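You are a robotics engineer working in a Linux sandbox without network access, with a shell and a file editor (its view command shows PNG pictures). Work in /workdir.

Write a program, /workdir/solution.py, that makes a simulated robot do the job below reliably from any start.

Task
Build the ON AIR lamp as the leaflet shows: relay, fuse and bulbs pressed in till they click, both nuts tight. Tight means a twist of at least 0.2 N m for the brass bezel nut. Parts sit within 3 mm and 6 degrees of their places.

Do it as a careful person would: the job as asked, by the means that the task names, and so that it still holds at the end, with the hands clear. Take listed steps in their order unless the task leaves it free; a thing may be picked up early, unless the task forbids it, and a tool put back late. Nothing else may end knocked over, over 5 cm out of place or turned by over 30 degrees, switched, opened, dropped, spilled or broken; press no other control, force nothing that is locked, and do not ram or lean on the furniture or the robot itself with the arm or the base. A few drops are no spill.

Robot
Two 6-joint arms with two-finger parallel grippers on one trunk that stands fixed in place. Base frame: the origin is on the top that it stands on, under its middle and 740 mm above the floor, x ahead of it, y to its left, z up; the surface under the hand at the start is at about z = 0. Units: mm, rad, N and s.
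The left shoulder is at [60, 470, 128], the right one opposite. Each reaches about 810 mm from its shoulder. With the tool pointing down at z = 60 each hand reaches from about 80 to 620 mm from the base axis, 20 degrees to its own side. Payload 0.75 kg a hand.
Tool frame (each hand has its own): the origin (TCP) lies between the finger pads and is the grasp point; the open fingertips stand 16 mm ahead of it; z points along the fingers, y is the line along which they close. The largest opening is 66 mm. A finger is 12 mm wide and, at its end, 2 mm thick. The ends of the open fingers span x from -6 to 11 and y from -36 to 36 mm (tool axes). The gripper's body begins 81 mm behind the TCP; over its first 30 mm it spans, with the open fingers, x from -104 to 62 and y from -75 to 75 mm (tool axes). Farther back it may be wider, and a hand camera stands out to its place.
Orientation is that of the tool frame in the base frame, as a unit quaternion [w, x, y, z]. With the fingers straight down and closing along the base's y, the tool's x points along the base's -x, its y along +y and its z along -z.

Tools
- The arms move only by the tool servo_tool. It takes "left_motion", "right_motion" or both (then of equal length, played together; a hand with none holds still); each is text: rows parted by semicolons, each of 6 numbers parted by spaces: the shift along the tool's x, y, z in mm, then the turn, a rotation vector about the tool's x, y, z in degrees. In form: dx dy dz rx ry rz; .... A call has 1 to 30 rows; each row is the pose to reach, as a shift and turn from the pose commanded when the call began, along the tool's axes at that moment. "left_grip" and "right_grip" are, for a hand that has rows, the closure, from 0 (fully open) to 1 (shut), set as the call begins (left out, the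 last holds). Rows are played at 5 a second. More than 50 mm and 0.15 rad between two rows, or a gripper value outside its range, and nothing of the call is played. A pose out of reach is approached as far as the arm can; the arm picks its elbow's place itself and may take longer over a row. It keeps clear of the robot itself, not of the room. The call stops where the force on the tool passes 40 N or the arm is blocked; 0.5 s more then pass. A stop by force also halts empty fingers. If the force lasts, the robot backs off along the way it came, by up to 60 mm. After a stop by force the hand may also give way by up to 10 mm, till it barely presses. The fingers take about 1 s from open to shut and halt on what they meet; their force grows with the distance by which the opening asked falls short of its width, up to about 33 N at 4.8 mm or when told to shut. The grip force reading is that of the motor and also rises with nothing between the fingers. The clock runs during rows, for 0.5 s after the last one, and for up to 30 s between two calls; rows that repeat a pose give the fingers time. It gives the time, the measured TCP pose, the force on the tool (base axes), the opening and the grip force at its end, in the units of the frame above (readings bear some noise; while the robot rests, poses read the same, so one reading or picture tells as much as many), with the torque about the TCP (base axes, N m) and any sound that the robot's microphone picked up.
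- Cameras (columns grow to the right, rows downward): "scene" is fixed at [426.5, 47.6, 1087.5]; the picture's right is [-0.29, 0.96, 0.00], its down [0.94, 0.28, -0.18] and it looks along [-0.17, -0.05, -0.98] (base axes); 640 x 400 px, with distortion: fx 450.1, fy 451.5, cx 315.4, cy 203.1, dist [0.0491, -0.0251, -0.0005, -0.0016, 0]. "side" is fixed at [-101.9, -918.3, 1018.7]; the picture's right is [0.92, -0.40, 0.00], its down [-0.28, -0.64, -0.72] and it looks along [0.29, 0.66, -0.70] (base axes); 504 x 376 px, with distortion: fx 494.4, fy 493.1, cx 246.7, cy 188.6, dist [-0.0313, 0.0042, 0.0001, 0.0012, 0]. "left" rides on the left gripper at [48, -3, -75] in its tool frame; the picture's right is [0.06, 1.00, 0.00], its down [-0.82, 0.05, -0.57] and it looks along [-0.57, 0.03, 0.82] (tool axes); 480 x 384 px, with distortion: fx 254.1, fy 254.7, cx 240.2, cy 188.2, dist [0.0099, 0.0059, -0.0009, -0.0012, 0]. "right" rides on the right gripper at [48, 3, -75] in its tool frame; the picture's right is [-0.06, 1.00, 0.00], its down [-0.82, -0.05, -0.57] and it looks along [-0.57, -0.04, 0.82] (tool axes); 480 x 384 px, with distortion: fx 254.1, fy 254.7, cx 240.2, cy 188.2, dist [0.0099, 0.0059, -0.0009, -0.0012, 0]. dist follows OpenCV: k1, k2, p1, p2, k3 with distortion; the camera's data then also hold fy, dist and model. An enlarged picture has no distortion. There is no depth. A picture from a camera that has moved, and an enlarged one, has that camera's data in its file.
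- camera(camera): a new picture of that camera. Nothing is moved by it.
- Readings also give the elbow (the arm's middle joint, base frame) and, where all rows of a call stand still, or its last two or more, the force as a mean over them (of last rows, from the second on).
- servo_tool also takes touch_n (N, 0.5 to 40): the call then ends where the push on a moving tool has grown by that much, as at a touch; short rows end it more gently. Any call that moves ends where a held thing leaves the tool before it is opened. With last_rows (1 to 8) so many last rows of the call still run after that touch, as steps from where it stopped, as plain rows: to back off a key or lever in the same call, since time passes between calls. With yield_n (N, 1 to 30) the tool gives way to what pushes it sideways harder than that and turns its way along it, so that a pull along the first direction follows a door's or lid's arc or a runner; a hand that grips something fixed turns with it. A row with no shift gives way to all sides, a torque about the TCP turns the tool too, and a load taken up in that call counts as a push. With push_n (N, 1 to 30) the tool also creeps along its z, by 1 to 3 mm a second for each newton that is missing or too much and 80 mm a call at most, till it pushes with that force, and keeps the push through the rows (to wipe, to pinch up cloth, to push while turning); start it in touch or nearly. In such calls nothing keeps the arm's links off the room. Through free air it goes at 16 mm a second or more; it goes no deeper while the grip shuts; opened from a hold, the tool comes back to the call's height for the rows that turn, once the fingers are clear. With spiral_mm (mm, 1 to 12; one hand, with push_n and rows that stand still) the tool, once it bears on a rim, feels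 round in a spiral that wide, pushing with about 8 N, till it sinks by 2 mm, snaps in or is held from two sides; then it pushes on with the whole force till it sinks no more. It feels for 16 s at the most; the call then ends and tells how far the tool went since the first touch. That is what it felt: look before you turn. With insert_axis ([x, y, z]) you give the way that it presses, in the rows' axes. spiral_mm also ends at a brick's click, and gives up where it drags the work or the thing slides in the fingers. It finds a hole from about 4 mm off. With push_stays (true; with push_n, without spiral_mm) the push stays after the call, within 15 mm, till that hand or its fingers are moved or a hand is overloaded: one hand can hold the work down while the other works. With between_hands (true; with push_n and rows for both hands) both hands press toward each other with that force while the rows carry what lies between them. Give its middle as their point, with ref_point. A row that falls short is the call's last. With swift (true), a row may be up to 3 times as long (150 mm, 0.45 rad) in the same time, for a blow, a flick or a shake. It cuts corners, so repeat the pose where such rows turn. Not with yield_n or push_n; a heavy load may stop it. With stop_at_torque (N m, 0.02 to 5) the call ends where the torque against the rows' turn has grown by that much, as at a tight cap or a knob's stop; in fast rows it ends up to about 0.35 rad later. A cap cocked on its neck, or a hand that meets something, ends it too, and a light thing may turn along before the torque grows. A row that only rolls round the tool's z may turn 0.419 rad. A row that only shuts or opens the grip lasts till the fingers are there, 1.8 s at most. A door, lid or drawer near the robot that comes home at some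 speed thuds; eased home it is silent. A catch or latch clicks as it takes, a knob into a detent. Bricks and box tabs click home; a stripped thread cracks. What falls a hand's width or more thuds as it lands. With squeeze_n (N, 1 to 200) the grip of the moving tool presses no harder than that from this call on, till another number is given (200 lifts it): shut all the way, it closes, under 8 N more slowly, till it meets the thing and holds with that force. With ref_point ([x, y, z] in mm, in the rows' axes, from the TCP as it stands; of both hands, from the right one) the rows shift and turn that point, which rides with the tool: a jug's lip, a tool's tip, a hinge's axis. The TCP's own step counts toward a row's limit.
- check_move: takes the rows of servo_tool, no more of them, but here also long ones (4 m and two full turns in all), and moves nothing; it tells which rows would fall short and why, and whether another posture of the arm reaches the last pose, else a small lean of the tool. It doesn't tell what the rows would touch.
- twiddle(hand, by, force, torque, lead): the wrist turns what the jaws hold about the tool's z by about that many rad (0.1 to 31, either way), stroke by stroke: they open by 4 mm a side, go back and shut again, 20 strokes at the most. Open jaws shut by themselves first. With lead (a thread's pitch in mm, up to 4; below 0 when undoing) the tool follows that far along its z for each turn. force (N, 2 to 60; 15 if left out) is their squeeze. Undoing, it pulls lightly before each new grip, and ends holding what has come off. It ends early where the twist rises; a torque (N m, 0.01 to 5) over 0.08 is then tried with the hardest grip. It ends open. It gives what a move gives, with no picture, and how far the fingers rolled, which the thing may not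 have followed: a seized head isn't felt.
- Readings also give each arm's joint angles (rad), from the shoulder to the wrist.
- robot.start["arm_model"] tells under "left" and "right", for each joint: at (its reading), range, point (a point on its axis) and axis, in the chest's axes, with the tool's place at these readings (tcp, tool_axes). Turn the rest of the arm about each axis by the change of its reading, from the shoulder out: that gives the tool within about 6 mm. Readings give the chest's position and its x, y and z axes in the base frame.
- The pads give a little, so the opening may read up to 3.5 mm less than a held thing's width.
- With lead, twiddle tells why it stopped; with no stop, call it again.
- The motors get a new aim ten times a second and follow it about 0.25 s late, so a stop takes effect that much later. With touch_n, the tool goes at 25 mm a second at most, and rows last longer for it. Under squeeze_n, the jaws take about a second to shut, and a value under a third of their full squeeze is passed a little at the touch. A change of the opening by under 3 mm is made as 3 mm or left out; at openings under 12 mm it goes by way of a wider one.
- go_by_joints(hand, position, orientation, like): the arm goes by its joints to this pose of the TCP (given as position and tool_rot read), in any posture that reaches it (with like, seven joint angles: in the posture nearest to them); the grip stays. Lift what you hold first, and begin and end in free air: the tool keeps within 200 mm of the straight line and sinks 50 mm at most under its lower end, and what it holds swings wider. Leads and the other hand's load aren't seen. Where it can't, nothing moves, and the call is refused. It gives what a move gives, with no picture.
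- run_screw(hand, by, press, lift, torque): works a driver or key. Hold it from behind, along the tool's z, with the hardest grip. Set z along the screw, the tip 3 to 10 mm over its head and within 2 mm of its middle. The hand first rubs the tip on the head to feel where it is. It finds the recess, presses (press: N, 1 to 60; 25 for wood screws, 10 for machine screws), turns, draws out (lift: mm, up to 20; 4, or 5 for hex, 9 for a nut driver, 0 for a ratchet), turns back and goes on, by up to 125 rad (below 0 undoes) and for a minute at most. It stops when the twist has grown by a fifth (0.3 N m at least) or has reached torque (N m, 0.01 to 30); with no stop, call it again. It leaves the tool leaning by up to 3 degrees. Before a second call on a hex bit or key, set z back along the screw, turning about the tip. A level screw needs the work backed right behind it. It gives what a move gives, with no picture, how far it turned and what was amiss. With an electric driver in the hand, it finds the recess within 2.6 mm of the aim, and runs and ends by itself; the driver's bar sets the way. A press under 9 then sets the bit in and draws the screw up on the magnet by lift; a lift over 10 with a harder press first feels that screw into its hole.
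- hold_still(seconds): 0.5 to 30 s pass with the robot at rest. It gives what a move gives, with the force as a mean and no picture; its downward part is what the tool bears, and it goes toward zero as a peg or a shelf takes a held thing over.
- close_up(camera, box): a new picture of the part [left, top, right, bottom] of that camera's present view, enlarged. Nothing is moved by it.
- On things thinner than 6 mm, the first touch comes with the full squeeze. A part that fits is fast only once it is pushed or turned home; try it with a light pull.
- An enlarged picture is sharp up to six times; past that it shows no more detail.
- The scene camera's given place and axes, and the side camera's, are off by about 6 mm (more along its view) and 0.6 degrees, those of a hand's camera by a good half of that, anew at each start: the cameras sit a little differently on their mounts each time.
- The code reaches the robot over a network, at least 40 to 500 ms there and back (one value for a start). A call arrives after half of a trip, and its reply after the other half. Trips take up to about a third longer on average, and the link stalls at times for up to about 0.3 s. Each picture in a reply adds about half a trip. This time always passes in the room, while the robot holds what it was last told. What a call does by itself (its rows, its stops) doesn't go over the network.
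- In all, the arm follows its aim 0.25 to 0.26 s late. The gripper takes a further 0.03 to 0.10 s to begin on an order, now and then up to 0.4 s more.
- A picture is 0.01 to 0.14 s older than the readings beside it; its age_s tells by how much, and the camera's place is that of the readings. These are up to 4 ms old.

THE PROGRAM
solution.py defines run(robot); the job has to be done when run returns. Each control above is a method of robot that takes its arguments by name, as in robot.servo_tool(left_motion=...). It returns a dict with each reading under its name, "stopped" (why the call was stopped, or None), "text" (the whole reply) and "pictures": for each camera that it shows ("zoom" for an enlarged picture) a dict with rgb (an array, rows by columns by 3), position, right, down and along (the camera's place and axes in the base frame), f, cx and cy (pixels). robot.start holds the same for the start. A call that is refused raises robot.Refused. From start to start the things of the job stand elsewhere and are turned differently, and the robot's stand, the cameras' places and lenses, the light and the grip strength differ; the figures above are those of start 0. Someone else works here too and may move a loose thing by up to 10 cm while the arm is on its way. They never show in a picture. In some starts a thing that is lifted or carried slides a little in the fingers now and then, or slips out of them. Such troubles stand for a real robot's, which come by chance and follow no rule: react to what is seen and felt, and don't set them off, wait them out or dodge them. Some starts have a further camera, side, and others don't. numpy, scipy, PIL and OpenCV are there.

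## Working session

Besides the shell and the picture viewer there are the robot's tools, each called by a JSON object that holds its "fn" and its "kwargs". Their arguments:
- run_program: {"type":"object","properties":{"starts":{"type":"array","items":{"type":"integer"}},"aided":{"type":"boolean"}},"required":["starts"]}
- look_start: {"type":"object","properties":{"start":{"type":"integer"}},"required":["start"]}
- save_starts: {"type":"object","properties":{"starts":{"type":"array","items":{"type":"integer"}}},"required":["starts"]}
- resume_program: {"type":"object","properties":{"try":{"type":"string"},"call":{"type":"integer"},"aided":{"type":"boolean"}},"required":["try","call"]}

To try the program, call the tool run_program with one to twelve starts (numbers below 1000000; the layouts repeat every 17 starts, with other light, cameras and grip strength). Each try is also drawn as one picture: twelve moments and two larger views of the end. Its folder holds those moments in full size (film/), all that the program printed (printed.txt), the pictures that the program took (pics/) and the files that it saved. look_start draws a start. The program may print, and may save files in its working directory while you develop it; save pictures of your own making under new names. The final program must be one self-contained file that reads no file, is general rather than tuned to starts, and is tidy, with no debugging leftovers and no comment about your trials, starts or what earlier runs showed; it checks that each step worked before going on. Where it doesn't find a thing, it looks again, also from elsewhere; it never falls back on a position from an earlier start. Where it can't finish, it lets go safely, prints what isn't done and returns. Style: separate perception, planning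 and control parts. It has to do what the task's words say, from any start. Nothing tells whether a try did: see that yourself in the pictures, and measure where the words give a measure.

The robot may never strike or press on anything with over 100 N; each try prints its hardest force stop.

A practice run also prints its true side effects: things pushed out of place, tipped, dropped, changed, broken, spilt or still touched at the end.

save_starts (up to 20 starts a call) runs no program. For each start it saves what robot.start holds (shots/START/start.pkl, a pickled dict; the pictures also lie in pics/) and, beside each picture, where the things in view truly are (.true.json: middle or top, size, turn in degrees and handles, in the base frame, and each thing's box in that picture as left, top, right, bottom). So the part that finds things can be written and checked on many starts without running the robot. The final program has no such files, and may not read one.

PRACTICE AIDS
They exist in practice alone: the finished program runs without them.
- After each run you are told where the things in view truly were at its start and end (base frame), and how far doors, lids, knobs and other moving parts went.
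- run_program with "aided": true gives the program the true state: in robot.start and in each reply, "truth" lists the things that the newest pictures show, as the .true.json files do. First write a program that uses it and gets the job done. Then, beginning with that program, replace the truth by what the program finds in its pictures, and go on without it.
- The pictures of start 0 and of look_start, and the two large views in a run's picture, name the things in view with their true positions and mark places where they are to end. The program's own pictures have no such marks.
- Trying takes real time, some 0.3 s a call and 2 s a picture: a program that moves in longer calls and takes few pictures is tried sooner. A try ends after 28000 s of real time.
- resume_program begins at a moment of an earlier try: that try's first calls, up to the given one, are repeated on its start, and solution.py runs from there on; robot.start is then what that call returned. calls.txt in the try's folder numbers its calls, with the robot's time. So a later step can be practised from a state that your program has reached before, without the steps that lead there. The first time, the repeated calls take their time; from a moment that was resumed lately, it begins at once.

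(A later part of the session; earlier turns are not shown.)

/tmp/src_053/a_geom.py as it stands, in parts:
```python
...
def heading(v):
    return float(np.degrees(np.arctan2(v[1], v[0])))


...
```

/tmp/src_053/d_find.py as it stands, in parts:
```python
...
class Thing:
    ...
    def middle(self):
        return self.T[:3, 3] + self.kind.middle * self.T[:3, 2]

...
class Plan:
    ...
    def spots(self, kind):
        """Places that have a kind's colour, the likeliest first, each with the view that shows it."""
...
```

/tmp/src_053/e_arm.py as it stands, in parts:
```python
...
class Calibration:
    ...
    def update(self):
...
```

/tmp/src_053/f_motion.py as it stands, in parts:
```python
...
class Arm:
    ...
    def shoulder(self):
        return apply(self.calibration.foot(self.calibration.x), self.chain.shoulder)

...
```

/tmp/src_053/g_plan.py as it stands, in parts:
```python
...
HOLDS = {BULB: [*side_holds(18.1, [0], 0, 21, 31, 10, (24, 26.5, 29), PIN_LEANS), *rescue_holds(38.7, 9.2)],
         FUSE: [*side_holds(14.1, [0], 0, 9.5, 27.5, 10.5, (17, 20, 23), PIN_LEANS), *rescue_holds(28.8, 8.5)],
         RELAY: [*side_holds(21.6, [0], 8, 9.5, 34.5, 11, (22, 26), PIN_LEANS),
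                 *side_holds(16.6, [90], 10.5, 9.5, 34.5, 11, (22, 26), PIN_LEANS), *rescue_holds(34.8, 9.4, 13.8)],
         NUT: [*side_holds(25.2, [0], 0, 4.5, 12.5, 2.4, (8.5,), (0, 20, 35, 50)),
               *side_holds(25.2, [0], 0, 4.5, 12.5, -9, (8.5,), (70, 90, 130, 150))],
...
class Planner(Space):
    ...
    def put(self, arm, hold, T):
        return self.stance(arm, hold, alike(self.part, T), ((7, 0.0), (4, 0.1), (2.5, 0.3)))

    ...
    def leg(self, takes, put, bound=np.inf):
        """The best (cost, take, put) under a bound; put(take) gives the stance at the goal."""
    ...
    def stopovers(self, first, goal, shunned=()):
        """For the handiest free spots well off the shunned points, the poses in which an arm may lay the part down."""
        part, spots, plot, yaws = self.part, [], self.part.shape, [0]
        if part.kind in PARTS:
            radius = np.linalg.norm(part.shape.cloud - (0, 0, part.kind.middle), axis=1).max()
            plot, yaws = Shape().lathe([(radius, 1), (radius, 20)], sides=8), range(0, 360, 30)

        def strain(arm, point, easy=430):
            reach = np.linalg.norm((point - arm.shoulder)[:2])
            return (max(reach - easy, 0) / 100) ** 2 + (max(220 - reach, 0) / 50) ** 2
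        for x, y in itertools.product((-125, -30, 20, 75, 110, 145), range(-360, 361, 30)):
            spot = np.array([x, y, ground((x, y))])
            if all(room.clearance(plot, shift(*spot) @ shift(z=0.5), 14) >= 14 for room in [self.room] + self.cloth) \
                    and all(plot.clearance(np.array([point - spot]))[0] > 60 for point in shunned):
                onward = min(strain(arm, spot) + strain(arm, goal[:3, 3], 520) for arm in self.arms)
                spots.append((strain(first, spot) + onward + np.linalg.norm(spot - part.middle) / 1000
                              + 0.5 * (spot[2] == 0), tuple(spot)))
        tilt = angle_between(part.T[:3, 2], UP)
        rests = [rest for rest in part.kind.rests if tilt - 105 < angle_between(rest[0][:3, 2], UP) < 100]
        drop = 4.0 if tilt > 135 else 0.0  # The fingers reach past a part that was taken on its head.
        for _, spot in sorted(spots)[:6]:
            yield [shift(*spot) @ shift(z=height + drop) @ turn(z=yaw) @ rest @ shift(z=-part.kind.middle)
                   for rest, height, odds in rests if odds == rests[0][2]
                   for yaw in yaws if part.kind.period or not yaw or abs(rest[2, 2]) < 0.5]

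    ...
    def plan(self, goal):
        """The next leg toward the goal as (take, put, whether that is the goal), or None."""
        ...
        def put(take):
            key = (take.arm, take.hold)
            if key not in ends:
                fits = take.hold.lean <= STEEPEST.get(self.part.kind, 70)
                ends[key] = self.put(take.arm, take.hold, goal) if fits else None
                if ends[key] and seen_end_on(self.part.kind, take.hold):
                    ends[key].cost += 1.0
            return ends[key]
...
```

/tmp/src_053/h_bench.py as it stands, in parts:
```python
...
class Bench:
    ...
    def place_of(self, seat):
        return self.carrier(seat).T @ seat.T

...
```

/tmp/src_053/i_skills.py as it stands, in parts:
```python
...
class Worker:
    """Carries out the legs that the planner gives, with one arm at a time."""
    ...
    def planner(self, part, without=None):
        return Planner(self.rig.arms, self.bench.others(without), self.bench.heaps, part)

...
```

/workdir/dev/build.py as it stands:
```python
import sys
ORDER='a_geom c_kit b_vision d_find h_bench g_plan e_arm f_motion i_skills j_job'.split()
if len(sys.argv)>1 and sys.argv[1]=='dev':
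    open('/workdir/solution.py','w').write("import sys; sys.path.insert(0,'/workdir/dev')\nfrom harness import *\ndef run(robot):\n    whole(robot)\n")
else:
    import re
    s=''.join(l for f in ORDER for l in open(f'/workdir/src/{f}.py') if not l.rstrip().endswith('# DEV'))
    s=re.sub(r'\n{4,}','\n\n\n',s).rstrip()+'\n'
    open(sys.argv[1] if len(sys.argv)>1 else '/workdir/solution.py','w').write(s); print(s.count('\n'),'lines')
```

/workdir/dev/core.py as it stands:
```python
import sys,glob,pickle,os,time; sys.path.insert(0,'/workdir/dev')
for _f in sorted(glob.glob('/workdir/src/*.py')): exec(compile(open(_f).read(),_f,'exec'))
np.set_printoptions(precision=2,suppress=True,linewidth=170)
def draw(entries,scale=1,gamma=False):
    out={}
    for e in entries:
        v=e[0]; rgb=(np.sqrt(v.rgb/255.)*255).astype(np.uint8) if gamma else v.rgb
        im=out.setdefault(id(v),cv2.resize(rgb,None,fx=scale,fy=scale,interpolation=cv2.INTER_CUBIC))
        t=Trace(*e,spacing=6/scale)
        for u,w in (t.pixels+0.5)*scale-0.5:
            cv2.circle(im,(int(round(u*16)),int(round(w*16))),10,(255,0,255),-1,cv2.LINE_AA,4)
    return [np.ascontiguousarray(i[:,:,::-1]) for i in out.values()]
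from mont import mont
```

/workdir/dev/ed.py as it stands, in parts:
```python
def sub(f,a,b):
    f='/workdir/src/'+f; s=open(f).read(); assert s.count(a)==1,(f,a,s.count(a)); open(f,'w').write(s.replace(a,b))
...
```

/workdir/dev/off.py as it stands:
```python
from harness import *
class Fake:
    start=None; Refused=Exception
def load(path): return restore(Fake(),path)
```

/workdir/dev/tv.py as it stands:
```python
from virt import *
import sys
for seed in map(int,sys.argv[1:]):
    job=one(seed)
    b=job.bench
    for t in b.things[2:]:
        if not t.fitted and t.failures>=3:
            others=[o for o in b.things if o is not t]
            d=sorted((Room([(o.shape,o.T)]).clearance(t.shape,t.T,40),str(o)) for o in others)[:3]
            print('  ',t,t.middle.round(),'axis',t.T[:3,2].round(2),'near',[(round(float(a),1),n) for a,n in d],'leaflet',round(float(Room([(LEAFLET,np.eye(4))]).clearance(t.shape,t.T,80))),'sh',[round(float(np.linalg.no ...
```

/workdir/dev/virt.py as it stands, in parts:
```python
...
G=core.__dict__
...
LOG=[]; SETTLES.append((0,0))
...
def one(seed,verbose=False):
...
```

```bash
cd /workdir; cat src/e_arm.py src/f_motion.py
```

```text
# ======================================================================================
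# Control, part 1: kinematics and calibration of one arm.
# ======================================================================================

JOINTS = [0, 1, 3, 4, 5, 6]


def about_y(a):
    c, s = np.cos(a), np.sin(a)
    return np.array([[c, 0, s], [0, 1, 0], [-s, 0, c]])


def about_z(a):
    c, s = np.cos(a), np.sin(a)
    return np.array([[c, -s, 0], [s, c, 0], [0, 0, 1]])


class Chain:
    """The nominal arm in the robot's base frame; joint angles are in radians."""

    def __init__(self, model, chest):
        points, at = np.array(model["point"])[JOINTS], np.array(model["at"])[JOINTS]
        self.shoulder = points[1] + chest
        self.sense = np.sign(model["axis"][0][2])
        self.limits = np.array(model["range"])[JOINTS]
        upper = points[2] - points[1]
        self.lengths = [np.linalg.norm(v) for v in (upper, points[4] - points[2], model["tcp"] - points[4])]
        self.crank = np.arctan2(upper @ about_z(self.sense * at[0])[:, 0], upper[2]) - at[1]

    def links(self, q):
        """The tool's pose, a point on each joint's axis, and the axes."""
        plane = about_z(self.sense * q[0])
        forearm = plane @ about_y(q[1] + q[2])
        rolled = forearm @ about_z(self.sense * q[3])
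        tool = rolled @ about_y(q[4]) @ about_z(self.sense * q[5])
        elbow = self.shoulder + self.lengths[0] * (plane @ about_y(q[1] + self.crank))[:, 2]
        wrist = elbow + self.lengths[1] * forearm[:, 2]
        axes = [self.sense * UP, plane[:, 1], plane[:, 1], self.sense * forearm[:, 2], rolled[:, 1],
                self.sense * tool[:, 2]]
        points = [self.shoulder, self.shoulder, elbow, wrist, wrist, wrist]
        return pose(wrist + self.lengths[2] * tool[:, 2], tool), np.array(points), np.array(axes)

    def forward(self, q):
        return self.links(q)[0]

    def jacobian(self, q):
        tool, points, axes = self.links(q)
        return np.vstack([np.cross(axes, tool[:3, 3] - points).T, axes.T])

    def solve(self, T):
        """Joint angles, with the elbow up and the wrist bent down, or None if T is too far."""
        reach = T[:3, 3] - self.lengths[2] * T[:3, 2] - self.shoulder
        a, b, c = self.lengths[0], self.lengths[1], np.linalg.norm(reach)
        if not abs(a - b) + 1 < c < a + b - 0.1:
            return None
        swing, slope = np.arctan2(reach[1], reach[0]), np.arccos(reach[2] / c)
        upper = slope - np.arccos((a * a + c * c - b * b) / (2 * a * c))
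        fore = slope + np.arccos((b * b + c * c - a * a) / (2 * b * c))
        rest = (about_z(swing) @ about_y(fore)).T @ T[:3, :3]
        return np.array([self.sense * swing, upper - self.crank, fore - upper + self.crank,
                         self.sense * np.arctan2(rest[1, 2], rest[0, 2]), np.arccos(np.clip(rest[2, 2], -1, 1)),
                         self.sense * np.arctan2(rest[2, 1], -rest[2, 0])])

    def weight_torques(self, q):
        """Rough torque (N m) of the arm's own weight on each joint."""
        tool, points, axes = self.links(q)
        middles = ((points[1] + points[2]) / 2, (points[2] + points[3]) / 2, (points[3] + tool[:3, 3]) / 2)
        torques = np.zeros(6)
        for middle, kilograms, last in zip(middles, (0.8, 1.0, 0.7), (2, 3, 5)):
            lever = middle - points[:last]
            torques[:last] += kilograms * 9.81e-3 * (lever[:, 0] * axes[:last, 1] - lever[:, 1] * axes[:last, 0])
        return torques


class Calibration:
    """Where the hand and its camera truly are in the world, given the joint readings.

    Unknowns: the place of the arm's foot (6), the joints' zero offsets (6), their give under the
    arm's weight (6) and the seat of the camera on the hand (6).
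    """

    SPREAD = np.r_[15, 15, 8, 0.5, 0.5, 1.0, 1.0, 0.7, 1.0, 2.5, 2.0, 4.0,
                   0.01, 0.1, 0.2, 0.3, 0.3, 0.01, 4, 4, 4, 0.4, 0.4, 0.4]

    def __init__(self, chain, base, mount):
        self.chain, self.base, self.mount = chain, base, mount
        self.forget()

    def forget(self):
        self.x, self.covariance = np.zeros(24), np.diag(self.SPREAD ** 2)
        self.sightings, self.slopes, self.proven = [], [], False

    def foot(self, x):
        return self.base @ shift(300, 0, 0) @ from_vector(x[:6]) @ shift(-300, 0, 0)

    def slack(self, q, x):
        return np.radians(x[6:12] + x[12:18] * self.chain.weight_torques(q))

    def seat(self, x=None):
        """The camera's pose in the tool frame."""
        return moved(self.mount, (self.x if x is None else x)[18:])

    def tool(self, q, x=None):
        x = self.x if x is None else x
        return self.foot(x) @ self.chain.forward(q + self.slack(q, x))

    def camera(self, q, x=None):
        return self.tool(q, x) @ self.seat(x)

    def joints(self, T):
        """The readings at which the tool truly has this world pose, or None."""
        q = self.chain.solve(inverse(self.foot(self.x)) @ T)
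        return None if q is None else q - self.slack(q - np.radians(self.x[6:12]), self.x)

    def camera_slope(self, q, x):
        T = self.camera(q, x)
        return np.stack([difference(self.camera(q, x + d), T) for d in np.eye(24) * 0.01], 1) / 0.01

    def doubt(self, q):
        """Spread of the camera's place (mm) and of its turn (degrees) at these readings."""
        J = self.camera_slope(q, self.x)
        variance = np.diag(J @ self.covariance @ J.T)
        return np.sqrt(variance[:3].max()), np.sqrt(variance[3:].max())

    def add(self, q, T, covariance):
        """Takes in one camera pose that was measured in the world."""
        floor = np.diag(np.r_[np.full(3, 0.15), np.full(3, 0.04)] ** 2)
        self.sightings.append((q, T, np.linalg.inv(covariance + floor)))
        self.update()

    def agreeing(self):
        """How many of the sightings the calibration explains."""
        errors = [difference(T, self.camera(q)) for q, T, _ in self.sightings]
        return sum(np.linalg.norm(error[:3]) < 5 and np.linalg.norm(error[3:]) < 1.2 for error in errors)

    def update(self):
        kept = self.slopes if len(self.slopes) > 4 else []
        self.slopes = kept + [self.camera_slope(q, self.x) for q, _, _ in self.sightings[len(kept):]]
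        for tolerance in (1e4, 100.0, 15.0, 15.0):
            matrix = np.diag(self.SPREAD ** -2.0)
            vector = -matrix @ self.x
            for J, (q, T, information) in zip(self.slopes, self.sightings):
                error = difference(T, self.camera(q))
                weighted = J.T @ information / (1 + error @ information @ error / tolerance)
                matrix, vector = matrix + weighted @ J, vector + weighted @ error
            self.covariance = np.linalg.inv(matrix)
            self.x = self.x + self.covariance @ vector


# ======================================================================================
# Control, part 2: moving the soft arms. Each joint trails its command by a sag and by a
# friction band, so the commands lead the wanted angles by what the readings have shown.
# ======================================================================================

class Setback(Exception):
    """A step did not work; the caller looks again and tries anew."""


class OutOfView(Setback):
    """An arm has no way to a view of a part."""


def quaternion(T):
    x, y, z, w = Rotation.from_matrix(T[:3, :3]).as_quat()
    return [float(w), float(x), float(y), float(z)]


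JOINT_GRAIN, JOINT_SCATTER = np.radians(0.03), np.radians(0.12)
STIFFNESS = np.array([80.0, 265.0, 265.0, 67.0, 67.0, 9.5])  # N m for each radian that a joint trails.


class Trail:
    """How far each joint's command must lead it: an offset, a share of its load, and its friction."""

    def __init__(self, chain):
        self.chain = chain
        self.terms = np.radians([[0, 0, 0.13], [0, -0.13, 0.66], [0, -0.16, 0.38],
                                 [0, -0.5, 0.1], [0, -0.3, 0.2], [0, 0, 0.17]])
        spread = np.radians([[0.03, 0, 0.05], [0.2, 0.04, 0.15], [0.15, 0.06, 0.1],
                             [0.05, 0.5, 0.05], [0.05, 0.3, 0.07], [0.05, 0, 0.07]])
        self.covariance = np.array([np.diag(row ** 2) for row in spread])

    def features(self, q, way):
        return np.stack([np.ones(6), self.chain.weight_torques(q), way * np.ones(6)], 1)

    def lead(self, q, way=0.0):
        return (self.terms * self.features(q, way)).sum(1)

    def learn(self, q, way, lead):
        for j, f in enumerate(self.features(q, way)):
            if way[j]:
                self.covariance[j, 0, 0] += np.radians(0.02) ** 2
                gain = self.covariance[j] @ f / (f @ self.covariance[j] @ f + JOINT_SCATTER ** 2)
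                self.terms[j] += gain * np.clip(lead[j] - self.terms[j] @ f, -0.008, 0.008)
                self.covariance[j] -= np.outer(gain, f @ self.covariance[j])


class Arm:
    """The state of one arm: what it reads and what it was told."""

    def __init__(self, name, start):
        self.name, self.side = name, 1 if name == "left" else -1
        self.chain = Chain(start["arm_model"][name], np.array(start["chest position"]))
        self.trail = Trail(self.chain)
        self.read(start)
        self.aim, self.aim_known = self.q + self.trail.lead(self.q), False
        mount = inverse(self.chain.forward(self.q)) @ View(start["pictures"][name]).given
        self.calibration = Calibration(self.chain, np.eye(4), mount)

    def read(self, reply):
        """Takes in a reply; the joint angles are sharpened with the finer reading of the tool's place."""
        self.all_joints = np.array(reply[self.name + "_joint angles"], float)
        q = self.all_joints[JOINTS]
        w, x, y, z = reply[self.name + "_tool_rot"]
        read = pose(reply[self.name + "_position"], Rotation.from_quat([x, y, z, w]).as_matrix())
        weights = np.r_[np.full(3, 1 / 0.12), np.full(3, 1 / np.radians(0.06))]
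        error = difference(read, self.chain.forward(q))
        J = self.chain.jacobian(q) * weights[:, None]
        self.q = q + np.linalg.solve(J.T @ J + np.eye(6) / 0.0005 ** 2,
                                     J.T @ (weights * np.r_[error[:3], np.radians(error[3:])]))
        self.width = float(reply[self.name + "_grip_width"])
        self.force = np.array(reply[self.name + "_wrist_force"], float)  # DEV
        self.torque = np.array(reply[self.name + "_ft_torque"], float)

    @property
    def tool(self):
        return self.calibration.tool(self.q)

    @property
    def shoulder(self):
        return apply(self.calibration.foot(self.calibration.x), self.chain.shoulder)

    @property
    def roll(self):
        """The last joint's angle about the tool's z, in degrees."""
        return np.degrees(self.chain.sense * self.q[5])

    @property
    def twist(self):
        """The torque about the tool's z (N m) by the last joint's give, without its friction."""
        return STIFFNESS[5] * (self.chain.sense * (self.aim - self.q)[5] - self.trail.terms[5, 2])

    def joints(self, T):
        q = self.calibration.joints(T)
        if q is None:
            raise Setback("a pose is out of reach")
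        return q

    def commands(self, path):
        """The commands that draw the joints along a path of angles, and the way each turns last."""
        aims, before, way = [], self.q, np.zeros(6)
        for q in path:
            moving = np.abs(q - before) > JOINT_GRAIN
            way, before = np.where(moving, np.sign(q - before), way), np.where(moving, q, before)
            aims.append(before + self.trail.lead(before, way))
        return aims, way

    def correction(self, goal, weights, point):
        """The joint step toward a pose that turns as few joints as it can, since each adds scatter."""
        tool = self.tool
        error = difference(goal @ shift(*point), tool @ shift(*point)) * weights
        J = np.stack([difference(self.calibration.tool(self.q + d) @ shift(*point), tool @ shift(*point))
                      for d in np.eye(6) * 1e-3], 1) * 1e3 * weights[:, None]
        best = (np.inf, None)
        for chosen in list(itertools.product((False, True), repeat=6))[1:]:
            part, step = J[:, chosen], np.zeros(6)
            step[list(chosen)] = np.linalg.solve(part.T @ part + 100 * np.eye(sum(chosen)), part.T @ error)
            cost = ((error - J @ step) ** 2).sum() + 0.25 * ((part * JOINT_SCATTER) ** 2).sum()
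            best = min(best, (cost, step), key=lambda pair: pair[0])
        return best[1], np.linalg.norm(error)

    def pushing(self, T, point, force):
        """The command with which the tool, held up at T, pushes straight down with a point that rides with it."""
        q, tool = self.joints(T), self.calibration.tool
        torques = force * np.array([apply(tool(q) - tool(q + d), point)[2] for d in np.eye(6) * 1e-3])
        return q + self.trail.lead(q, 0.5 * np.tanh(torques / 0.3)) + torques / STIFFNESS

    def paced(self, aims):
        """These commands, with more put in between wherever a row would step too far."""
        rows = []
        for a, b in zip([self.aim] + aims, aims):
            step = difference(self.chain.forward(b), self.chain.forward(a))
            size = max(np.linalg.norm(step[:3]) / 45, np.linalg.norm(step[3:]) / (8 if (a - b)[:5].any() else 23.5))
            rows += list(np.linspace(a, b, int(size) + 2)[1:])
        return rows

    def rows(self, aims):
        to_command = inverse(self.chain.forward(self.aim))
        return ";".join(" ".join(f"{v:.3f}" for v in to_vector(to_command @ self.chain.forward(aim)))
                        for aim in aims)


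class Rig:
    """Both arms, the cameras and the microphone; a click is put down to the subject of the work in hand."""

    def __init__(self, robot):
        self.robot, self.subject, self.clicked = robot, None, set()
        self.arms = [Arm(name, robot.start) for name in ("left", "right")]
        self.gains = {name: white_balance(robot.start["pictures"][name]) for name in ("scene", "left", "right")}

    def call(self, tool, **arguments):
        try:
            self.reply = getattr(self.robot, tool)(**arguments)
        except self.robot.Refused as refusal:
            raise Setback(f"{tool} was refused: {refusal}")
        for arm in self.arms:
            arm.read(self.reply)
        if any(line.startswith("heard") and ("snap" in line or "click" in line)
               for line in self.reply["text"].splitlines()):
            self.clicked.add(self.subject)
        dev_call(self, tool, arguments)  # DEV
        return self.reply

    def play(self, arm, aims, grip=None, **options):
        """Sends one arm its commands, joint angles for each row; gives why it was stopped, or None."""
        aims = arm.paced(list(aims))
        if grip is not None:
            options[arm.name + "_grip"] = float(np.clip(1 - grip / WIDEST, 0, 1))
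        for first in range(0, len(aims), 30):
            part = aims[first:first + 30]
            reply = self.call("servo_tool", **{arm.name + "_motion": arm.rows(part)}, **options)
            stopped, arm.aim = reply["stopped"], part[-1]
            if stopped or "push_n" in options or "out of reach" in reply["text"]:
                arm.aim, arm.aim_known = arm.q, False
                self.resume(arm)
            if stopped:
                return stopped
        return None

    def resume(self, arm):
        """After a call that set its own commands, gives the arm one that the program knows, where it stands."""
        if not arm.aim_known:
            aim = arm.q + arm.trail.lead(arm.q)
            before = arm.tool  # DEV
            T = arm.chain.forward(aim)
            with contextlib.suppress(Setback):
                self.call("go_by_joints", hand=arm.name, position=[float(v) for v in T[:3, 3]],
                          orientation=quaternion(T), like=[float(v) for v in arm.all_joints])
                arm.aim, arm.aim_known = aim, True
            dev_note("resume", arm.aim_known, difference(arm.tool, before)[:3])  # DEV

    def follow(self, arm, path, free=True, **options):
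        """Draws an arm along a path of joint angles; in free air the trail is learnt from it."""
        (aims, way), before = arm.commands(path), arm.q
        stopped = self.play(arm, aims + aims[-1:], **options)
        if stopped:
            raise Setback(f"the arm was stopped: {stopped}")
        if np.abs(arm.q - aims[-1]).max() > 0.08:
            arm.aim_known = False
            self.resume(arm)
            raise Setback("the arm fell short of its way")
        if free and arm.aim_known:
            arm.trail.learn(arm.q, way * (way * (arm.q - before) > 3 * JOINT_GRAIN), arm.aim - arm.q)

    def glide(self, arm, goal, stride=20.0, **options):
        """Moves the tool along a straight line."""
        v = difference(goal, arm.tool)
        count = int(np.ceil(max(np.linalg.norm(v[:3]) / stride, np.linalg.norm(v[3:]) / 4, 1)))
        self.follow(arm, [arm.joints(moved(arm.tool, v * k / count)) for k in range(1, count + 1)], **options)

    def settle(self, arm, goal, tolerance, point, weights=(1, 1, 0.6, 0.4, 0.4, 0.4), tries=12):
        """Corrects the tool until a point that rides with it is where the goal has it; gives the error left."""
        extra = np.zeros(6)
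        for attempt in range(tries + 1):
            (step, error), before = arm.correction(goal, np.array(weights), point), arm.q
            if error < tolerance * (1 + 0.05 * attempt) or attempt == tries:
                SETTLES.append((attempt, error))  # DEV
                return error
            extra = extra * (extra * step > 0)
            stopped = self.play(arm, [arm.q + step + arm.trail.lead(arm.q, np.sign(step)) + extra])
            if stopped:
                raise Setback(f"the arm was stopped: {stopped}")
            stuck = np.abs(arm.q - before) < 0.4 * np.abs(step)
            extra = stuck * np.clip(extra + np.sign(step) * 0.7 * JOINT_SCATTER, -0.008, 0.008)

    def push(self, arm, T, point, force):
        """Builds up a push straight down."""
        aim = arm.pushing(T, point, force)
        self.play(arm, list(np.linspace(arm.aim, aim, 4)[1:]) + [aim] * 2)

    def relax(self, arm):
        """Takes off whatever the tool pushes with, where it stands."""
        self.play(arm, [arm.q + arm.trail.lead(arm.q)] * 2)

    def swing(self, arm, stops):
        """Turns the joints evenly from one set of angles to the next."""
        path = []
        for a, b in zip([arm.q] + stops, stops):
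            tools = [arm.chain.forward(a + share * (b - a)) for share in np.linspace(0, 1, 13)]
            steps = np.array([difference(T, before) for before, T in zip(tools, tools[1:])])
            pace = max(np.linalg.norm(steps[:, :3], axis=1).max() / 32, np.linalg.norm(steps[:, 3:], axis=1).max() / 6)
            count = int(np.ceil(12 * pace * 1.2)) + 1
            ease = np.interp(np.arange(1, count + 1) / count, [0, 0.15, 0.85, 1], [0, 0.09, 0.91, 1])
            path += [a + share * (b - a) for share in ease]
        self.follow(arm, path)

    def grip(self, arm, width):
        """Sets the opening while the arm stands still."""
        self.play(arm, [arm.aim] * 3, grip=width)

    def roll(self, arm, angle, stride, **options):
        """Turns the hand about its own axis by the last joint alone; gives why it was stopped, or None."""
        step = np.eye(6)[5] * arm.chain.sense * np.radians(angle)
        count = int(np.ceil(abs(angle) / stride))
        return self.play(arm, [arm.aim + step * min(k / count, 1) for k in range(1, count + 3)], **options)

    def picture(self, camera, box=None):
        if box is None:
            picture = self.robot.camera(camera=camera)["pictures"][camera]
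        else:
            picture = self.robot.close_up(camera=camera, box=[int(v) for v in box])["pictures"]["zoom"]
        return dict(picture, gains=self.gains[camera])


TRAILS, SETTLES = [], []  # DEV
def dev_call(rig, tool, arguments):  # DEV
    rig.count = getattr(rig, "count", 0) + 1  # DEV
    extra = [l for l in rig.reply["text"].split("\n") if not l.startswith(("left_", "right_", "chest", "time_s", "left joints", "right joints", "stops so far"))]  # DEV
    far = [(a.name, np.degrees(a.q).round(0), np.degrees(a.aim - a.q).round(1)) for a in rig.arms if tool == "hold_still" and np.abs(a.aim - a.q).max() > 0.05]  # DEV
    if extra or far: print("   [%.0f %s] %s %s" % (rig.reply["time_s"], tool, " | ".join(extra)[:400], far or ""))  # DEV
```

```bash
ps -o pid,etime,time,cmd -p 17055; sleep 120; cut -c1-260 /tmp/tv1.txt; ps -o pid,etime,time -p 17055
```

```text
  PID     ELAPSED     TIME CMD
1002 040_start1073/ 86s 3 stopovers 
  PID     ELAPSED     TIME
17055       15:20 00:15:12
```

```bash
cd /workdir/dev; kill -INT 17055; sleep 2; tail -40 /tmp/tv1.txt | cut -c1-200 | grep -v "^    "; cat > tv2.py <<'EOF'
from virt import *
import faulthandler, sys
faulthandler.dump_traceback_later(100, repeat=True)
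import virt
_p=G['dev_plan']
t0=time.time()
def p(part,leg):
    _p(part,leg); print('%.0f'%(time.time()-t0),LOG[-1],flush=True)
G['dev_plan']=p
job=one(int(sys.argv[1]),True)
EOF
timeout 320 python -u tv2.py 1014 > /tmp/tv3.txt 2>&1; cut -c1-170 /tmp/tv3.txt | head -120
```

```text
1002 040_start1073/ 86s 3 stopovers 
SEAT relay [12. 24.] t=0
72 relay:l90>
Timeout (0:01:40)!
Thread 0x00007fc2e70bb780 (most recent call first):
  File "/workdir/src/g_plan.py", line 55 in clearance
  File "/workdir/src/g_plan.py", line 90 in hand_cost
  File "/workdir/src/g_plan.py", line 318 in stance
  File "/workdir/src/g_plan.py", line 326 in take
  File "/workdir/src/g_plan.py", line 345 in <genexpr>
  File "/workdir/src/g_plan.py", line 346 in takes
  File "/workdir/src/g_plan.py", line 419 in plan
  File "/workdir/src/i_skills.py", line 184 in bring
  File "/workdir/src/j_job.py", line 75 in fill
  File "/workdir/dev/virt.py", line 97 in f
  File "/workdir/src/j_job.py", line 25 in attempt
  File "/workdir/src/j_job.py", line 88 in complete
  File "/workdir/src/j_job.py", line 100 in <genexpr>
  File "/workdir/src/j_job.py", line 100 in run
  File "/workdir/dev/virt.py", line 100 in one
  File "/workdir/dev/tv2.py", line 10 in <module>
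151 relay:l115>
Timeout (0:01:40)!
Thread 0x00007fc2e70bb780 (most recent call first):
  File "/workdir/src/g_plan.py", line 51 in clearance
  File "/workdir/src/g_plan.py", line 90 in hand_cost
  File "/workdir/src/g_plan.py", line 318 in stance
  File "/workdir/src/g_plan.py", line 329 in put
  File "/workdir/src/g_plan.py", line 416 in <lambda>
  File "/workdir/src/g_plan.py", line 359 in leg
  File "/workdir/src/g_plan.py", line 416 in plan
  File "/workdir/src/i_skills.py", line 44 in plan
  File "/workdir/src/i_skills.py", line 188 in bring
  File "/workdir/src/j_job.py", line 75 in fill
  File "/workdir/dev/virt.py", line 97 in f
  File "/workdir/src/j_job.py", line 25 in attempt
  File "/workdir/src/j_job.py", line 88 in complete
  File "/workdir/src/j_job.py", line 100 in <genexpr>
  File "/workdir/src/j_job.py", line 100 in run
  File "/workdir/dev/virt.py", line 100 in one
  File "/workdir/dev/tv2.py", line 10 in <module>
218 relay:l65>
288 relay:l55>
Setback: the relay could not be laid out for its last leg.
SEAT relay [12. 24.] t=0
Timeout (0:01:40)!
Thread 0x00007fc2e70bb780 (most recent call first):
  File "/workdir/src/g_plan.py", line 48 in clearance
  File "/workdir/src/g_plan.py", line 91 in hand_cost
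  File "/workdir/src/g_plan.py", line 318 in stance
  File "/workdir/src/g_plan.py", line 326 in take
  File "/workdir/src/g_plan.py", line 345 in <genexpr>
  File "/workdir/src/g_plan.py", line 346 in takes
  File "/workdir/src/g_plan.py", line 419 in plan
  File "/workdir/src/i_skills.py", line 184 in bring
  File "/workdir/src/j_job.py", line 75 in fill
  File "/workdir/dev/virt.py", line 97 in f
  File "/workdir/src/j_job.py", line 25 in attempt
  File "/workdir/src/j_job.py", line 88 in complete
  File "/workdir/src/j_job.py", line 100 in <genexpr>
  File "/workdir/src/j_job.py", line 100 in run
  File "/workdir/dev/virt.py", line 100 in one
  File "/workdir/dev/tv2.py", line 10 in <module>
```

```bash
pkill -f tv2.py; pkill -f tv.py; cd /workdir/dev; cat > tv4.py <<'EOF'
from virt import *
import sys
class Stop(BaseException): pass
keep={}
def bring(s,part,seat):
    keep.update(w=s,part=part,seat=seat); raise Stop()
Worker.bring=bring
try: one(int(sys.argv[1]))
except Stop: pass
w,part,seat=keep['w'],keep['part'],keep['seat']; b=w.bench
goal=b.place_of(seat)
print(LOG)
print(part,part.middle.round(),part.T[:3,2].round(2),'goal',goal[:3,3].round(),[a.shoulder.round() for a in b.rig.arms])
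for t in b.things: print('  ',t,t.middle.round(),round(heading(t.T[:3,0])))
pl=w.planner(part); t0=time.time()
ok=[(a.name,h.width,h.lean,round(float(s.cost),1)) for a in pl.arms for d in HOLDS[part.kind] for h in d[:1] if h.lean<=70 and (s:=pl.put(a,h,goal))]
print(len(ok),ok[:30],time.time()-t0)
EOF
timeout 200 python tv4.py 1014 2>&1 | cut -c1-900
```

```text
['~lens A[ -2. 276.]', '~lens N[-128. -127.]', '~lens R[-123.  262.]', '~lens O[ -70. -296.]', '~relay[131. 286.]', '~nut[ 205. -219.]', '~nut[ 276. -347.]', '~bulb[278. 236.]', '~bulb[ 149. -349.]', '~bulb[  71. -250.]']
relay [131. 286.  21.] [-0.74 -0.67  0.  ] goal [12. 24. 17.] [array([-193.,  435.,  130.]), array([-199., -503.,  128.])]
   board [ 0.  0. 20.] 0
   base [ 0.  0. 20.] 0
   grid [110.  -0.  30.] 0
   bezel [203.  -0.  20.] 0
   lens A [ -2. 276.  25.] -18
   lens N [-128. -127.   15.] 72
   lens R [-123.  262.   15.] -48
   lens I [157. 457.  15.] 19
   lens O [ -70. -296.   25.] -92
   relay [131. 286.  21.] -48
   fuse [ 209. -193.   17.] -106
   nut [ 205. -219.   19.] 35
   nut [ 276. -347.    9.] -140
   bulb [278. 236.   9.] -50
   bulb [162. 223.  19.] -56
   bulb [ 149. -349.   19.] 108
   bulb [232. 296.  19.] 173
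   bulb [  71. -250.   19.] -99
60 [('left', 21.6, 0, 0.0), ('left', 21.6, 0, 0.0), ('left', 21.6, 20, 0.1), ('left', 21.6, 20, 0.1), ('left', 21.6, 35, 0.2), ('left', 21.6, 35, 0.1), ('left', 21.6, 45, 0.3), ('left', 21.6, 45, 0.4), ('left', 21.6, 55, 1.0), ('left', 21.6, 0, 0.0), ('left', 21.6, 0, 0.0), ('left', 21.6, 20, 0.0), ('left', 21.6, 20, 0.0), ('left', 21.6, 35, 0.1), ('left', 21.6, 35, 0.1), ('left', 21.6, 45, 0.3), ('left', 21.6, 45, 0.3), ('left', 21.6, 55, 0.8), ('left', 16.6, 0, 0.0), ('left', 16.6, 0, 0.0), ('left', 16.6, 20, 0.2), ('left', 16.6, 20, 0.1), ('left', 16.6, 35, 0.3), ('left', 16.6, 0, 0.0), ('left', 16.6, 0, 0.0), ('left', 16.6, 20, 0.2), ('left', 16.6, 20, 0.0), ('left', 16.6, 35, 0.3), ('right', 21.6, 0, 0.8), ('right', 21.6, 0, 0.8)] 0.45559120178222656
```

```bash
cd /workdir/dev; cat >> tv4.py <<'EOF'
takes=pl.takes(part.T); print('takes',[(t.arm.name[0],t.hold.width,t.hold.lean,round(float(t.cost),1)) for t in takes[:14]])
for poses in itertools.islice(pl.stopovers(takes[0].arm,goal),2):
    print('spot',poses[0][:3,3].round(),len(poses))
    for T in poses[::3]:
        first=pl.leg(takes[:12],lambda t:pl.put(t.arm,t.hold,T))
        tk=pl.takes(T)
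        second=pl.leg(tk,lambda t:pl.put(t.arm,t.hold,goal) if t.hold.lean<=70 else None)
        print('  ',T[:3,2].round(1),round(float(first[0]),1),round(float(second[0]),1),[(t.arm.name[0],t.hold.lean) for t in tk[:8]])
t0=time.time(); leg=pl.plan(goal); print(time.time()-t0,pl.cost,leg[0].hold.lean,leg[1].T[:3,3].round(),leg[1].T[:3,2].round(1),leg[2])
EOF
timeout 250 python tv4.py 1014 2>&1 | tail -22 | cut -c1-400
```

```text
   bulb [  71. -250.   19.] -99
60 [('left', 21.6, 0, 0.0), ('left', 21.6, 0, 0.0), ('left', 21.6, 20, 0.1), ('left', 21.6, 20, 0.1), ('left', 21.6, 35, 0.2), ('left', 21.6, 35, 0.1), ('left', 21.6, 45, 0.3), ('left', 21.6, 45, 0.4), ('left', 21.6, 55, 1.0), ('left', 21.6, 0, 0.0), ('left', 21.6, 0, 0.0), ('left', 21.6, 20, 0.0), ('left', 21.6, 20, 0.0), ('left', 21.6, 35, 0.1), ('left', 21.6, 35, 0.1), ('left', 21.6, 45, 0.3), 
takes [('l', 16.6, 90, 0.0), ('l', 16.6, 90, 0.0), ('l', 16.6, 90, 0.0), ('l', 16.6, 90, 0.0), ('l', 16.6, 115, 0.0), ('l', 16.6, 115, 0.0), ('l', 16.6, 65, 0.1), ('l', 16.6, 115, 0.1), ('l', 16.6, 115, 0.1), ('l', 16.6, 65, 0.1), ('l', 16.6, 55, 0.3), ('l', 16.6, 65, 0.4), ('l', 16.6, 55, 0.3), ('l', 16.6, 45, 1.2)]
spot [ 88. 300.  18.] 24
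   [1. 0. 0.] inf 1.5 [('l', 90), ('l', 90), ('l', 65), ('l', 55), ('l', 65), ('l', 55), ('l', 90), ('l', 90)]
   [0. 1. 0.] inf 1.3 [('l', 90), ('l', 90), ('l', 90), ('l', 90), ('l', 65), ('l', 65), ('l', 65), ('l', 115)]
   [-1.  0.  0.] inf inf [('l', 90), ('l', 90), ('l', 115), ('l', 115), ('l', 90), ('l', 90), ('l', 115), ('l', 115)]
   [-0. -1.  0.] inf 1.6 [('l', 90), ('l', 90), ('l', 90), ('l', 90), ('l', 115), ('l', 115), ('l', 115), ('l', 115)]
   [ 0. -1.  0.] 0.5 inf [('l', 90), ('l', 90), ('l', 90), ('l', 90), ('l', 115), ('l', 115), ('l', 115), ('l', 115)]
   [ 1. -0.  0.] 0.5 inf [('l', 90), ('l', 90), ('l', 65), ('l', 65), ('l', 55), ('l', 55), ('l', 90), ('l', 90)]
   [0. 1. 0.] 0.5 inf [('l', 90), ('l', 90), ('l', 90), ('l', 90), ('l', 65), ('l', 65), ('l', 115), ('l', 65)]
   [-1.  0.  0.] 0.5 inf [('l', 90), ('l', 90), ('l', 115), ('l', 115), ('l', 90), ('l', 90), ('l', 115), ('l', 115)]
spot [ 88. 330.  18.] 24
   [1. 0. 0.] inf 1.5 [('l', 90), ('l', 90), ('l', 65), ('l', 55), ('l', 65), ('l', 55), ('l', 90), ('l', 90)]
   [0. 1. 0.] inf 1.5 [('l', 90), ('l', 90), ('l', 90), ('l', 90), ('l', 65), ('l', 65), ('l', 65), ('l', 115)]
   [-1.  0.  0.] inf 2.1 [('l', 90), ('l', 90), ('l', 115), ('l', 115), ('l', 90), ('l', 90), ('l', 115), ('l', 115)]
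   [-0. -1.  0.] inf 1.6 [('l', 90), ('l', 90), ('l', 90), ('l', 90), ('l', 115), ('l', 115), ('l', 115), ('l', 115)]
   [ 0. -1.  0.] 0.5 inf [('l', 90), ('l', 90), ('l', 90), ('l', 90), ('l', 115), ('l', 115), ('l', 115), ('l', 115)]
   [ 1. -0.  0.] 0.5 inf [('l', 90), ('l', 90), ('l', 65), ('l', 65), ('l', 55), ('l', 55), ('l', 90), ('l', 90)]
   [0. 1. 0.] 0.5 inf [('l', 90), ('l', 90), ('l', 90), ('l', 90), ('l', 65), ('l', 65), ('l', 115), ('l', 65)]
   [-1.  0.  0.] 0.5 inf [('l', 90), ('l', 90), ('l', 115), ('l', 115), ('l', 90), ('l', 90), ('l', 115), ('l', 115)]
36.560410261154175 0.5224212145605411 90 [110. 322.  21.] [ 0. -1.  0.] False
```

```bash
cd /workdir/dev; python - <<'EOF'
from ed import *
sub('g_plan.py','''        part, spots, plot, yaws = self.part, [], self.part.shape, [0]
''','''        part, spots, plot, yaws = self.part, {arm: [] for arm in self.arms}, self.part.shape, [0]
''')
sub('g_plan.py','''                onward = min(strain(arm, spot) + strain(arm, goal[:3, 3], 520) for arm in self.arms)
                spots.append((strain(first, spot) + onward + np.linalg.norm(spot - part.middle) / 1000
                              + 0.5 * (spot[2] == 0), tuple(spot)))
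''','''                cost = strain(first, spot) + np.linalg.norm(spot - part.middle) / 1000 + 0.5 * (spot[2] == 0)
                for arm in self.arms:
                    spots[arm].append((cost + strain(arm, spot) + strain(arm, goal[:3, 3], 520), tuple(spot)))
        handiest = sorted(entry for arm in self.arms for entry in sorted(spots[arm])[:5])
''')
sub('g_plan.py','''        for _, spot in sorted(spots)[:6]:
''','''        for spot in dict.fromkeys(spot for _, spot in handiest):
''')
sub('g_plan.py','''"""For the handiest free spots well off the shunned points, the poses in which an arm may lay the part down."""''',
'''"""The poses in which the first arm may lay the part down, for one free spot after the other.

        The spots are the handiest for either arm to go on from, and well off the shunned points.
        """''')
EOF
(timeout 400 python virt.py 1014 1015 > /tmp/va.txt 2>&1; timeout 300 python virt.py 1200 1203 >> /tmp/va.txt 2>&1) & timeout 420 python virt.py 1203 1209 > /tmp/vb.txt 2>&1; cut -c1-200 /tmp/va.txt /tmp/vb.txt
```

```text
1014 040_start1061/ 161s 3 stopovers 
1200 044_start102/c 132s 1 stopovers 
1201 049_start208/c 65s 4 stopovers 
1203 053_start206/c 74s 4 stopovers 
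1204 040_start70/ck 63s 4 stopovers 
1205 030_start7/ck0 63s 3 stopovers 
1206 033_start39/ck 49s 0 stopovers 
1207 040_start1073/ 79s 4 stopovers 
1208 040_start70/ck 59s 2 stopovers 
```

```bash
cd /workdir; pkill -f virt.py; python dev/build.py; python dev/lint.py; grep -n "DEV\|dev_\|truth\|open(" solution.py | head; cp solution.py /tmp/sol_054.py; rm -rf /tmp/src_054; cp -r src /tmp/src_054
```

```text
2730 lines
unused top []
attrs never read set()
```

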